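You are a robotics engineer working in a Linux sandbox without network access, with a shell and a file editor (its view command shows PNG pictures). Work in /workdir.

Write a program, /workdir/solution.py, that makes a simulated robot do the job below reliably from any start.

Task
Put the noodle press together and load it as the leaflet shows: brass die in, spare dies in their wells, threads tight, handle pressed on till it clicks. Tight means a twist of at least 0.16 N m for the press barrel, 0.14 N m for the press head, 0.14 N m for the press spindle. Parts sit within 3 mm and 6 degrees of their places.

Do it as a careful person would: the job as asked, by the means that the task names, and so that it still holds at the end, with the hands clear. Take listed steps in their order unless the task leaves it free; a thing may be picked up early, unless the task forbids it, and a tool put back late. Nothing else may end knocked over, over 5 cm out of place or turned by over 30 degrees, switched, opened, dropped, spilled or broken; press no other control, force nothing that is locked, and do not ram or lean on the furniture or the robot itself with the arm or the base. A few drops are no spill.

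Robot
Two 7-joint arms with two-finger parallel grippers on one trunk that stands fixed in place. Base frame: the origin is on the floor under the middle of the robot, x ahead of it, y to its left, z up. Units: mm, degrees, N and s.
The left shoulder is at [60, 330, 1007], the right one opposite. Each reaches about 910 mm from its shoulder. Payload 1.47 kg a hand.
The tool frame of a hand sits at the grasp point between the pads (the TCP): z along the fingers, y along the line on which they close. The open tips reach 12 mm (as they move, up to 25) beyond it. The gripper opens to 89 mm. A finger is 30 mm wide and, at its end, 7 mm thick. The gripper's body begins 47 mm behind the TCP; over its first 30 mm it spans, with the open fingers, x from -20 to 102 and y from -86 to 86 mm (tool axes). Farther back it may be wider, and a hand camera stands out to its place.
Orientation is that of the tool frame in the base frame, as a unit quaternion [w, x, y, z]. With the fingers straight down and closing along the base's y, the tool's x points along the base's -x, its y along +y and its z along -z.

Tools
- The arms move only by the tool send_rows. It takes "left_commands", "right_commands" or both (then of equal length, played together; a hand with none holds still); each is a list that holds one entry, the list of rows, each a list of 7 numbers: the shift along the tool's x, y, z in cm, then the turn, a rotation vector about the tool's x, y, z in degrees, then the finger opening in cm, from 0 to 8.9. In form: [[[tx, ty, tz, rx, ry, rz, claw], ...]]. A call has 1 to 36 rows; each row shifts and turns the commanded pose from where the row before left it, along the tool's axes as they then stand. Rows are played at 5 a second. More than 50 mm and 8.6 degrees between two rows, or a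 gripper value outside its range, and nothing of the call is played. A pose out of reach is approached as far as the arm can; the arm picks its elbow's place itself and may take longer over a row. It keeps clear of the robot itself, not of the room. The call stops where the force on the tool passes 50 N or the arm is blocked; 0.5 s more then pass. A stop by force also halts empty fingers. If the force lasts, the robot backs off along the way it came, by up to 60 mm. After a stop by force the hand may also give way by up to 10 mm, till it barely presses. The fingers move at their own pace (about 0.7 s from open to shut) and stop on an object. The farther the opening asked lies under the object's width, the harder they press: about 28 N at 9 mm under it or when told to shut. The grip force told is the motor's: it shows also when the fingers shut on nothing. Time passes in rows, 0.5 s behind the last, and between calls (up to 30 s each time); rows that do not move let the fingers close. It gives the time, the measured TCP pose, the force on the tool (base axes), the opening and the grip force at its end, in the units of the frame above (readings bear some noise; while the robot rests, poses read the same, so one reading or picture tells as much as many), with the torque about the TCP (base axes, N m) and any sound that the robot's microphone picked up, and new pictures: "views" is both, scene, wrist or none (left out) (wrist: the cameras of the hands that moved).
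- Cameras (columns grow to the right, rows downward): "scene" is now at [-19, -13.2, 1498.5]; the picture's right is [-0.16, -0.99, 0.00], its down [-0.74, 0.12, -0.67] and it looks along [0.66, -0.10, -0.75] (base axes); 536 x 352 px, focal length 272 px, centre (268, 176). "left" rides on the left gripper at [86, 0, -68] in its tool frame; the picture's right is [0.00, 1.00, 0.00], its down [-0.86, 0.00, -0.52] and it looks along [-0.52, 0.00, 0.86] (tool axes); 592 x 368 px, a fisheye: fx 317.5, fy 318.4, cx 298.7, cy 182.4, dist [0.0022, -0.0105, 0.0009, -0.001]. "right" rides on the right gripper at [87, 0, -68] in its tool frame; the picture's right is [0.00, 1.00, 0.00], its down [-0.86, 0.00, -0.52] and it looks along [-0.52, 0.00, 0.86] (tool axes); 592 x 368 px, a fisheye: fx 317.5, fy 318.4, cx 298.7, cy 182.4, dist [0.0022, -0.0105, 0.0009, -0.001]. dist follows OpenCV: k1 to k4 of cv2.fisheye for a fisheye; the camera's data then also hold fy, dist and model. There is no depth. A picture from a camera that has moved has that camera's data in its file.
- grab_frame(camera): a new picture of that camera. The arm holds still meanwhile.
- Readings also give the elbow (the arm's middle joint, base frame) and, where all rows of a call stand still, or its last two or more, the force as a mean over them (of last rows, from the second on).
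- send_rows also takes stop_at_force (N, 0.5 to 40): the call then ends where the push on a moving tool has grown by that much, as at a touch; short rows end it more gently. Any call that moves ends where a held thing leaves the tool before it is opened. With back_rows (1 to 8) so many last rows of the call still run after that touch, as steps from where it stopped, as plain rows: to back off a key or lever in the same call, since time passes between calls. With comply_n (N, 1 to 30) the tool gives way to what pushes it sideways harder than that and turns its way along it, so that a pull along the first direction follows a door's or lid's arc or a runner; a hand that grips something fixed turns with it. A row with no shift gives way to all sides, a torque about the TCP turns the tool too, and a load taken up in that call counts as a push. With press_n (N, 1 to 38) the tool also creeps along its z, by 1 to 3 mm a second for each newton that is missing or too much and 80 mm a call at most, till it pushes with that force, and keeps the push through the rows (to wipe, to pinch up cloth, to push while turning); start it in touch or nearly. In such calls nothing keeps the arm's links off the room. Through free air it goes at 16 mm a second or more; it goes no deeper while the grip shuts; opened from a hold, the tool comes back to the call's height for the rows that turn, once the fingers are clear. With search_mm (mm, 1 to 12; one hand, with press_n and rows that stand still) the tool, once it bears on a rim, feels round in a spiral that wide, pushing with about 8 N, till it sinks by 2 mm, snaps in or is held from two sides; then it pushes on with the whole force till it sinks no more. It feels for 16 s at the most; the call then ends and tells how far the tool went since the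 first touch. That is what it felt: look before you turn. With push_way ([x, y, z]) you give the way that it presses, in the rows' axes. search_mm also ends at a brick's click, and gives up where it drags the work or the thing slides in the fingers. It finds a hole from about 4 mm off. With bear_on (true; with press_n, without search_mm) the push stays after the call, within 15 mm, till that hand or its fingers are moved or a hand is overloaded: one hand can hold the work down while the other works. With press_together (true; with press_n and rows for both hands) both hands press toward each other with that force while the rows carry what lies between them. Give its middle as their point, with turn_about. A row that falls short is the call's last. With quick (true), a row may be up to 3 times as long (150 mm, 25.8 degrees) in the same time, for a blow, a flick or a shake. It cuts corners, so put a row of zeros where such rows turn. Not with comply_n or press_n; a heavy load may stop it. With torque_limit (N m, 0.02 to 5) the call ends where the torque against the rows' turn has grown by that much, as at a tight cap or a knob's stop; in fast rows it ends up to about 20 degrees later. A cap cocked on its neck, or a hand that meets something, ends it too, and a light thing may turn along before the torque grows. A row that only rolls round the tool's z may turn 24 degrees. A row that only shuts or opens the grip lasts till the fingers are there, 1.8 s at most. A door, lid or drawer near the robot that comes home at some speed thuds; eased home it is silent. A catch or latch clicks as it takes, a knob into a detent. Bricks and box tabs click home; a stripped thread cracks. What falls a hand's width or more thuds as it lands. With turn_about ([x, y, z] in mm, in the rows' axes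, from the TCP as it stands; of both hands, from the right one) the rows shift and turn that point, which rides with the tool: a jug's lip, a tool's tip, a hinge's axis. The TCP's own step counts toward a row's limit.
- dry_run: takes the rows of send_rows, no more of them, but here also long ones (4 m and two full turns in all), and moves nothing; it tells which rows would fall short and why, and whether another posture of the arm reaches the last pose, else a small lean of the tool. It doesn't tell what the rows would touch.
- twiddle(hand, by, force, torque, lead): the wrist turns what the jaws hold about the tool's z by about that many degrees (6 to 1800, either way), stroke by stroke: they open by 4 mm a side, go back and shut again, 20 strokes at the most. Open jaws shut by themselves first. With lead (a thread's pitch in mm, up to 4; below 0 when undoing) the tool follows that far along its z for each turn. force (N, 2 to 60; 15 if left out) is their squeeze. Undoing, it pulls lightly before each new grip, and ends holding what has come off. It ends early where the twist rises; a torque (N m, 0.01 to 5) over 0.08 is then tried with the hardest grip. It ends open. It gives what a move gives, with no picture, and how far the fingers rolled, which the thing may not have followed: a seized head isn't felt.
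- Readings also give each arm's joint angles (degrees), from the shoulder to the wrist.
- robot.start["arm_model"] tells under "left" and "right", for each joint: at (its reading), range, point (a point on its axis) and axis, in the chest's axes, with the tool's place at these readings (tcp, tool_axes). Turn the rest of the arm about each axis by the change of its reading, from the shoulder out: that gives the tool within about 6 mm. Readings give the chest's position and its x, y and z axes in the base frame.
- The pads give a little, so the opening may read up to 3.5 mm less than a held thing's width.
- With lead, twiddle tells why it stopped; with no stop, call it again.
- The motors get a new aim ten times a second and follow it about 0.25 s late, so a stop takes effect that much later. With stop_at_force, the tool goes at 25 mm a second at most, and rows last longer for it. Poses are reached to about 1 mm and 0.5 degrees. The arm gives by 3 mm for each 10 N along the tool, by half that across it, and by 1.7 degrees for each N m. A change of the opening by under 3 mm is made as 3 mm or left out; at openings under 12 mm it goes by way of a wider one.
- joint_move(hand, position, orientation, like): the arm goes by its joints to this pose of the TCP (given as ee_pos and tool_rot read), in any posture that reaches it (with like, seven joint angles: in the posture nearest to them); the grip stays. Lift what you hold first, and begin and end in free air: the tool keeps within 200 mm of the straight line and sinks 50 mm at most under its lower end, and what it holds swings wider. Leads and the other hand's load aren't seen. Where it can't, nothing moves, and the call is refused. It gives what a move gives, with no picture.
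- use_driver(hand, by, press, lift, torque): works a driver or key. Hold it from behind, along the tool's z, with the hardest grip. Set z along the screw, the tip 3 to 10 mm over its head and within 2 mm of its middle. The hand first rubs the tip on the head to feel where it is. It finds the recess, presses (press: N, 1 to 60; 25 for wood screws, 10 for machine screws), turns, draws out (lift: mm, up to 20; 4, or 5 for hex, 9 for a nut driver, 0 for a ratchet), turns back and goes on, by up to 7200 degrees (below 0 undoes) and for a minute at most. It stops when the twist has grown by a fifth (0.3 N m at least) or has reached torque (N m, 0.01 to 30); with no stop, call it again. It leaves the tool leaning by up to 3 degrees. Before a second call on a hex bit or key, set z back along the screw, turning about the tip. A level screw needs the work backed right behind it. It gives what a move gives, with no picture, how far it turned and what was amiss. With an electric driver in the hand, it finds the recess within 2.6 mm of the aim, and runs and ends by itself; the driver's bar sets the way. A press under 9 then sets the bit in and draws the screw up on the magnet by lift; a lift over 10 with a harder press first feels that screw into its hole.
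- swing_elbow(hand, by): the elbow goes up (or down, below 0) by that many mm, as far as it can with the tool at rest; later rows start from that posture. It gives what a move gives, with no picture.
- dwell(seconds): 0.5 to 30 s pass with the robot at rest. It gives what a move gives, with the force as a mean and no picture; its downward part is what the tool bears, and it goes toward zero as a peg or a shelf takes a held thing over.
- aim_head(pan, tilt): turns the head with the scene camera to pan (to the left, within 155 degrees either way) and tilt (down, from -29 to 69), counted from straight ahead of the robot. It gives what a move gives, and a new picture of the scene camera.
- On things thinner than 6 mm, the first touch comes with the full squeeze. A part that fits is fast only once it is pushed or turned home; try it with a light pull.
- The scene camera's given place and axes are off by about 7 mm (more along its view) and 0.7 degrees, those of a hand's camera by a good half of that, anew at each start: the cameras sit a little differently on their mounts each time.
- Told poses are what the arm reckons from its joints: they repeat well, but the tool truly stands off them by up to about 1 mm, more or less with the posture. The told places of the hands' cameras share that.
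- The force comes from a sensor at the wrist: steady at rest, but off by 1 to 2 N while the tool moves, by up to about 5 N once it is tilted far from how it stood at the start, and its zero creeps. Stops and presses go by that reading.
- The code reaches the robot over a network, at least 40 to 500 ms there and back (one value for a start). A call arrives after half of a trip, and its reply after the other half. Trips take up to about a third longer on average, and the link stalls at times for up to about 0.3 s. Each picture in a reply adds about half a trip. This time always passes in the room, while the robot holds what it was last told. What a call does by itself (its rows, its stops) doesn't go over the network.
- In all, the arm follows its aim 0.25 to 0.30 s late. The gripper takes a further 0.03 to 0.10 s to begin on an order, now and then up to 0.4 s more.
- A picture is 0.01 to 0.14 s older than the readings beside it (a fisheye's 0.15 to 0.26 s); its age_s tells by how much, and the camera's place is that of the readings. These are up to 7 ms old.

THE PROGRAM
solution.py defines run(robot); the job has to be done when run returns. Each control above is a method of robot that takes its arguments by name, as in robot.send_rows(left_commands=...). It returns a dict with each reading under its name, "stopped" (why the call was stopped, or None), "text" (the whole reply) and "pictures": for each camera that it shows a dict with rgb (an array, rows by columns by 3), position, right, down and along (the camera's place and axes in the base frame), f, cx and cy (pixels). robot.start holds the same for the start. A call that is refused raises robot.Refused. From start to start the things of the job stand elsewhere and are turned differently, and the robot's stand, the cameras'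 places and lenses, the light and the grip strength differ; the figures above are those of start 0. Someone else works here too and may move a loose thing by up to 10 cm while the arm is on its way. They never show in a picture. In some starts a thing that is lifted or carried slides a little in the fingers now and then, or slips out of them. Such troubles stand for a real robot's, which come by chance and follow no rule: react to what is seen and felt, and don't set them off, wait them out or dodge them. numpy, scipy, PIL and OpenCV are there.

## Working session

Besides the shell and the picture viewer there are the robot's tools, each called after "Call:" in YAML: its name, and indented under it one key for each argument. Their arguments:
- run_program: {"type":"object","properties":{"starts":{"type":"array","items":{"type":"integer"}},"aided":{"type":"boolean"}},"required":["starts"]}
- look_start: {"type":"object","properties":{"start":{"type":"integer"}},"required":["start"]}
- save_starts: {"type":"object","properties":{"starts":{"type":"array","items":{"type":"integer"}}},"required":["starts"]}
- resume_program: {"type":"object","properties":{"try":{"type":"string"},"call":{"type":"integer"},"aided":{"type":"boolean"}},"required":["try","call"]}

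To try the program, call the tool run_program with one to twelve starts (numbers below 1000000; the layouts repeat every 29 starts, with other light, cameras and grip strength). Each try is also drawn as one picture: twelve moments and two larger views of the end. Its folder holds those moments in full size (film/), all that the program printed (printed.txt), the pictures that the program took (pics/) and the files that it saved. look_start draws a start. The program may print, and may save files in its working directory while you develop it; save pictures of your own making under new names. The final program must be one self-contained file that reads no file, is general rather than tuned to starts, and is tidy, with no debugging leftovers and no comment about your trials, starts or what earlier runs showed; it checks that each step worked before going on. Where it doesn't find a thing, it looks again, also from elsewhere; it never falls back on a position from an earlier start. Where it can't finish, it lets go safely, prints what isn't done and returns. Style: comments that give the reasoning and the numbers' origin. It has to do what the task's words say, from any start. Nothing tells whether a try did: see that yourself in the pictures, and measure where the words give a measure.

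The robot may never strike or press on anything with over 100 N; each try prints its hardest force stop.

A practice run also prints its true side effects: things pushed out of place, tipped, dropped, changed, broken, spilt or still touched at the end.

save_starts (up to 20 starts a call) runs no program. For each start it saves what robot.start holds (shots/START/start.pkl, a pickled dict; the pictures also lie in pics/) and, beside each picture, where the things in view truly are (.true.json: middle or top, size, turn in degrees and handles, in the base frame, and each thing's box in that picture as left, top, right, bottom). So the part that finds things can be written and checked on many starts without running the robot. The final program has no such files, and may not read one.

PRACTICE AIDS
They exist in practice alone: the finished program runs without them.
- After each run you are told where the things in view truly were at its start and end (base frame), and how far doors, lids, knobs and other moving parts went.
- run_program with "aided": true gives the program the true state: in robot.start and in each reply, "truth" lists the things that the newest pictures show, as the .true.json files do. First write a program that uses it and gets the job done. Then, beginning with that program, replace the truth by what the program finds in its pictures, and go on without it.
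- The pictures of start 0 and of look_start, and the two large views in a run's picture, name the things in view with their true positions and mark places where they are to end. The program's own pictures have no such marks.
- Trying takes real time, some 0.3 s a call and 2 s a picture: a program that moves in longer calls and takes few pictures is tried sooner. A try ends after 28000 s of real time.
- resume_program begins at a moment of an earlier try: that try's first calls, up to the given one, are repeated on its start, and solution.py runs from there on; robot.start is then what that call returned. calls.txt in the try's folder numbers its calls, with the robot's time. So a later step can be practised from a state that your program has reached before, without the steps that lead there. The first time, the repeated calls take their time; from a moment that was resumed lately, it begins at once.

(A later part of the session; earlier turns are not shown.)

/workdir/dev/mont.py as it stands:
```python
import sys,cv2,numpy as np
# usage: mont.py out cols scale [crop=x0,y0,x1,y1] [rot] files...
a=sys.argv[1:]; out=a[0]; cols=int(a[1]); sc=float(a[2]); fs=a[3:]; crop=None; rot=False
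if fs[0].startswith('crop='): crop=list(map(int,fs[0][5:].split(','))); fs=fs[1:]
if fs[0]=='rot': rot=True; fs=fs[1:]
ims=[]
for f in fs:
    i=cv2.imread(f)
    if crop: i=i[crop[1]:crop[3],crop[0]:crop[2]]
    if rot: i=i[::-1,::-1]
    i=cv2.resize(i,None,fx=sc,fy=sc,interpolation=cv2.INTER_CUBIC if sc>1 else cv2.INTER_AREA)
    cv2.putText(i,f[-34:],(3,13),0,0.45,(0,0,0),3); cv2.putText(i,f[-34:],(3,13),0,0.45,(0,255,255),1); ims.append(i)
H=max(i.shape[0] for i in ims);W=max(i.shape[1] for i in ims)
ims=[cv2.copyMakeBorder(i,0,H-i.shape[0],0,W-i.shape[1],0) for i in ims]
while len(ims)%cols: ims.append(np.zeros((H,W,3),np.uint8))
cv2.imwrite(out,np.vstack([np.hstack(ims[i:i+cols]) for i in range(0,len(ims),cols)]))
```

View /tmp/m1.png

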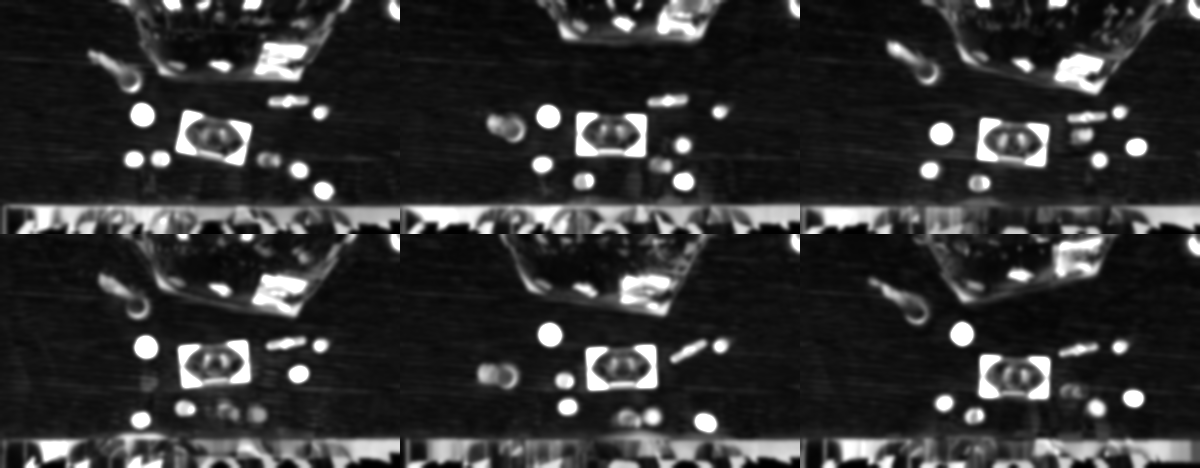

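```bash
cd /workdir; for r in 025_start0 025_start18; do grep -B2 -E "^tight" runs/$r/log.txt | cut -c1-220; grep -E "^lowered" runs/$r/log.txt | cut -c1-150; done; grep -E "^(feel|touch|push)" runs/025_start18/log.txt | cut -c1-170; grep -A3 -E "^stroke spindle" runs/025_start0/log.txt | head -8 | cut -c1-170
```

```text
stroke barrel t186 l h-57 l25 d[0. 0. 0.] F[ 1.  -1.6 -0.3] Tz-0.14 g54.0/28.0 707.327 50.713 50.815 stopped in row 12 (left hand): the torque grew by the amount asked; th 
regrip barrel t192 l h9 l25 d[-0.19 -0.36  0.21] F[ 0.9 -1.9 -0.6] Tz0.03 g54.0/27.7 0.019  
tight barrel t196 l h-5 l25 d[-0.26 -0.47  0.07] F[ 0.8 -2.4 -0.7] Tz0.45 g54.0/28.3 [0.25 0.28 0.44]  
--
stroke head t368 l h-60 l25 d[0. 0. 0.] F[ 1.1 -0.8 -0.7] Tz-0.14 g34.0/27.5 710.034 132.319 132.012 stopped in row 12 (left hand): the torque grew by the amount asked; th 
regrip head t375 l h10 l25 d[ 0.73 -0.19  0.43] F[ 0.8 -2.1 -0.8] Tz0.04 g33.2/27.6 0.006  
tight head t379 l h-5 l25 d[ 0.75 -0.48  0.49] F[ 1.1 -2.8 -0.8] Tz0.46 g33.6/27.9 [0.22 0.27 0.47]  
--
stroke spindle t635 r h10 l16 d[0. 0. 0.] F[-1.3  2.3  0.6] Tz-0.05 g21.6/28.1 1811.868 136.908 136.462 stopped in row 9 (right hand): the torque grew by the amount asked; th 
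regrip spindle t641 r h62 l16 d[-0.18  0.57 -0.07] F[0.9 0.1 1.2] Tz0.0 g21.6/27.9 -0.01  
tight spindle t660 r h-7 l16 d[ 0.05  0.6  -0.05] F[0.2 1.  0.6] Tz0.19 g22.0/28.4 [ 0.02  0.01  0.04  0.04  0.04  0.11  0.17  0.1   0.02  0.01 -0.01  0.03  0.21  0.19]  
lowered brass die t77 l h-30 l16 d[-0.27 -0.09 -0.14] F[-0.3  0.1 -2.5] Tz0.03 g45.6/27.9 54.902  
lowered barrel t102 l h9 l25 d[0. 0. 0.] F[-0.6  0.1 -2.6] Tz0.03 g52.8/28.1 58.209 stopped in row 7 (left hand): the force on the tool changed by as 
lowered dough t227 r h22 l11 d[-0.17 -0.18  0.25] F[ 0.2  0.3 -0.4] Tz-0.01 g38.8/2.1 121.201  
lowered piston t254 r h22 l10 d[ 0.14 -0.07  0.03] F[0.  0.3 0.3] Tz0.0 g45.6/28.3 132.995  
lowered head t284 l h9 l25 d[0. 0. 0.] F[-0.8  0.4 -0.7] Tz0.01 g33.6/28.1 139.429 stopped in row 8 (left hand): the force on the tool changed by as m
lowered spindle t410 r h62 l16 d[0. 0. 0.] F[-0.8 -0.1  0. ] Tz0.03 g21.6/27.5 158.094 stopped in row 12 (right hand): the force on the tool changed b
lowered handle t686 r h74 l19 d[0. 0. 0.] F[ 0.5 -0.3  1. ] Tz0.01 g26.0/28.2 211.803 stopped in row 9 (right hand): the force on the tool changed by 
lowered handle t706 r h14 l19 d[-0.61  0.69  3.51] F[-0.8  0.   4.4] Tz-0.02 g26.0/27.8 202.508  
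lowered black die t760 l h92 l-25 d[0. 0. 0.] F[ 0.3 -0.9 -1.1] Tz0.0 g46.1/28.0 14.782 stopped in row 7 (left hand): the force on the tool changed by
stroke barrel t178 l h-91 l34 d[0. 0. 0.] F[ 0.4 -0.4 -0.1] Tz-0.12 g53.8/27.8 719.98 51.017 50.697 stopped in row 18 (left hand): the torque grew by the amount asked; th 
regrip barrel t186 l h29 l34 d[-0.09 -0.14  0.09] F[-0.6 -0.5 -0.5] Tz0.0 g53.1/28.0 -0.0  
tight barrel t188 l h25 l34 d[0.2  0.01 0.09] F[ 1.3 -1.6 -0.2] Tz0.43 g52.8/28.1 [0.44]  
--
stroke head t357 l h-59 l10 d[0. 0. 0.] F[ 0.2  0.5 -0.8] Tz-0.19 g33.9/28.2 708.652 132.3 132.105 stopped in row 12 (left hand): the torque grew by the amount asked; th 
regrip head t364 l h9 l10 d[-0.73 -0.32  0.19] F[ 0.   0.3 -0.7] Tz-0.02 g33.6/27.7 -0.04  
tight head t370 l h-11 l10 d[-1.01  0.06  0.27] F[ 0.3 -0.2 -1.4] Tz0.25 g33.9/27.7 [0.19 0.25 0.23 0.29]  
--
stroke spindle t610 r h31 l10 d[0. 0. 0.] F[ 0.6 -0.2  0. ] Tz0.03 g21.8/28.0 1852.295 135.713 135.926 stopped in row 9 (right hand): the torque grew by the amount asked; th 
regrip spindle t617 r h85 l10 d[0.22 0.21 0.04] F[ 1.3  0.  -0.1] Tz0.02 g21.8/28.0 0.031  
tight spindle t638 r h15 l10 d[0.01 0.03 0.28] F[ 0.8  0.8 -0.2] Tz0.11 g22.1/28.1 [0.26 0.15 0.06 0.16 0.19 0.1  0.1  0.14 0.14 0.1  0.1  0.16 0.11 0.08]  
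lowered brass die t82 l h-31 l10 d[ 0.15 -0.22 -0.14] F[ 0.2 -0.1 -2.2] Tz-0.01 g46.1/27.7 54.897  
lowered barrel t110 l h29 l34 d[0. 0. 0.] F[-0.6 -0.3 -0.1] Tz-0.03 g53.8/27.7 58.197 stopped in row 7 (left hand): the force on the tool changed by a
lowered dough t218 r h25 l10 d[ 0.29 -0.18 -0.27] F[ 0.3 -0.2 -0.6] Tz0.03 g38.7/1.8 120.708  
lowered piston t243 r h25 l9 d[0.72 0.11 0.59] F[ 0.5 -0.3 -0.3] Tz0.04 g45.4/28.1 133.595  
lowered head t270 l h9 l10 d[0. 0. 0.] F[-0.1 -0.2  0.2] Tz0.0 g33.3/27.8 139.51 stopped in row 9 (left hand): the force on the tool changed by as muc
lowered spindle t404 r h85 l10 d[0. 0. 0.] F[0.5 0.  0.2] Tz0.03 g22.1/28.2 158.007 stopped in row 11 (right hand): the force on the tool changed by a
lowered handle t666 r h77 l11 d[0. 0. 0.] F[ 0.  -0.2 -0.7] Tz0.03 g25.9/27.7 212.705 stopped in row 7 (right hand): the force on the tool changed by 
lowered handle t675 r h53 l11 d[0. 0. 0.] F[0.3 0.2 1.6] Tz0.04 g25.9/28.1 211.203 stopped in row 5 (right hand): the force on the tool changed by as 
feel handle t667 r h73 l10 d[ 0.04 -0.01  2.18] F[0.9 0.9 2.7] Tz0.03 g25.9/27.6 211.897 0.031  
feel handle t668 r h69 l11 d[ 0.14 -0.04  2.08] F[0.  0.2 2.6] Tz0.04 g25.9/28.3 211.801 0.04  
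feel handle t669 r h65 l11 d[ 0.03 -0.08  1.98] F[ 0.4 -0.3  2.4] Tz0.03 g25.9/27.4 211.703 0.031  
feel handle t671 r h61 l10 d[ 0.12 -0.02  1.88] F[0.5 0.6 2.8] Tz0.02 g25.9/28.0 211.6 0.02  
feel handle t672 r h57 l10 d[ 0.11 -0.07  1.78] F[0.4 0.  2.6] Tz0.02 g25.9/28.2 211.499 0.02  
feel handle t673 r h53 l11 d[-0.11 -0.22  1.48] F[0.6 0.1 2.8] Tz0.04 g25.9/28.1 211.203 0.041  
touch handle t682 r h25 l8 d[0. 0. 0.] F[ 0.3 -0.1  0.2] Tz0.03 g0.0/21.5 [ 0.36 -0.33  8.79] stopped in row 5 (right hand): the force on the tool changed by as muc 
push handle t684 r h25 l8 d[0.14 0.07 2.53] F[ 0.2 -0.1  2.9] Tz0.03 g0.0/21.9  
push handle t685 r h25 l8 d[ 0.77 -0.65  5.05] F[ 0.3 -0.9  4.9] Tz0.04 g0.0/22.5  
push handle t686 r h25 l8 d[ 1.24 -1.54  7.19] F[ 1.5 -1.3  7.5] Tz0.04 g0.0/22.2  
push handle t688 r h25 l8 d[-0.08  0.16  2.01] F[ 0.5 -0.2  3.8] Tz0.05 g0.0/22.4  snap
stroke spindle t413 r h-18 l16 d[-0.99  0.97  1.18] F[-2.3  1.5  1.7] Tz0.01 g21.6/28.0 79.867 156.895 155.707  
regrip spindle t420 r h62 l16 d[-0.17  0.52  0.11] F[-1.1  0.4  0. ] Tz0.01 g22.0/28.5 0.01  
stroke spindle t423 r h-18 l16 d[-0.5   0.7   0.12] F[0.4 2.3 0.2] Tz-0.02 g22.0/27.6 159.462 154.891 154.822  
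regrip spindle t430 r h62 l16 d[-0.59 -0.06 -0.11] F[ 0.8 -0.4  0.4] Tz-0.01 g21.6/27.5 -0.0  
stroke spindle t434 r h-18 l16 d[-0.79  0.81 -0.11] F[-1.9  3.6  0.2] Tz0.02 g21.6/28.1 239.186 153.78 153.937  
regrip spindle t440 r h62 l16 d[-0.25 -0.02  0.18] F[-2.5  0.5  0.3] Tz0.01 g22.0/28.2 -0.001  
stroke spindle t443 r h-18 l16 d[-0.68  0.88  0.19] F[-2.9  2.9  0.2] Tz0.03 g22.0/27.8 319.137 153.168 153.048  
regrip spindle t450 r h62 l16 d[-0.52 -0.13 -0.75] F[-1.5 -0.9  0.1] Tz0.01 g21.6/28.3 -0.01  
```

```bash
cd /workdir; python3 dev/mont.py /tmp/m.png 4 0.75 runs/025_start0/v0{21,23,28,30,35,37,42,44,49,51,56,58,63,65,70,72}*.png
```

```text
(no output)
```

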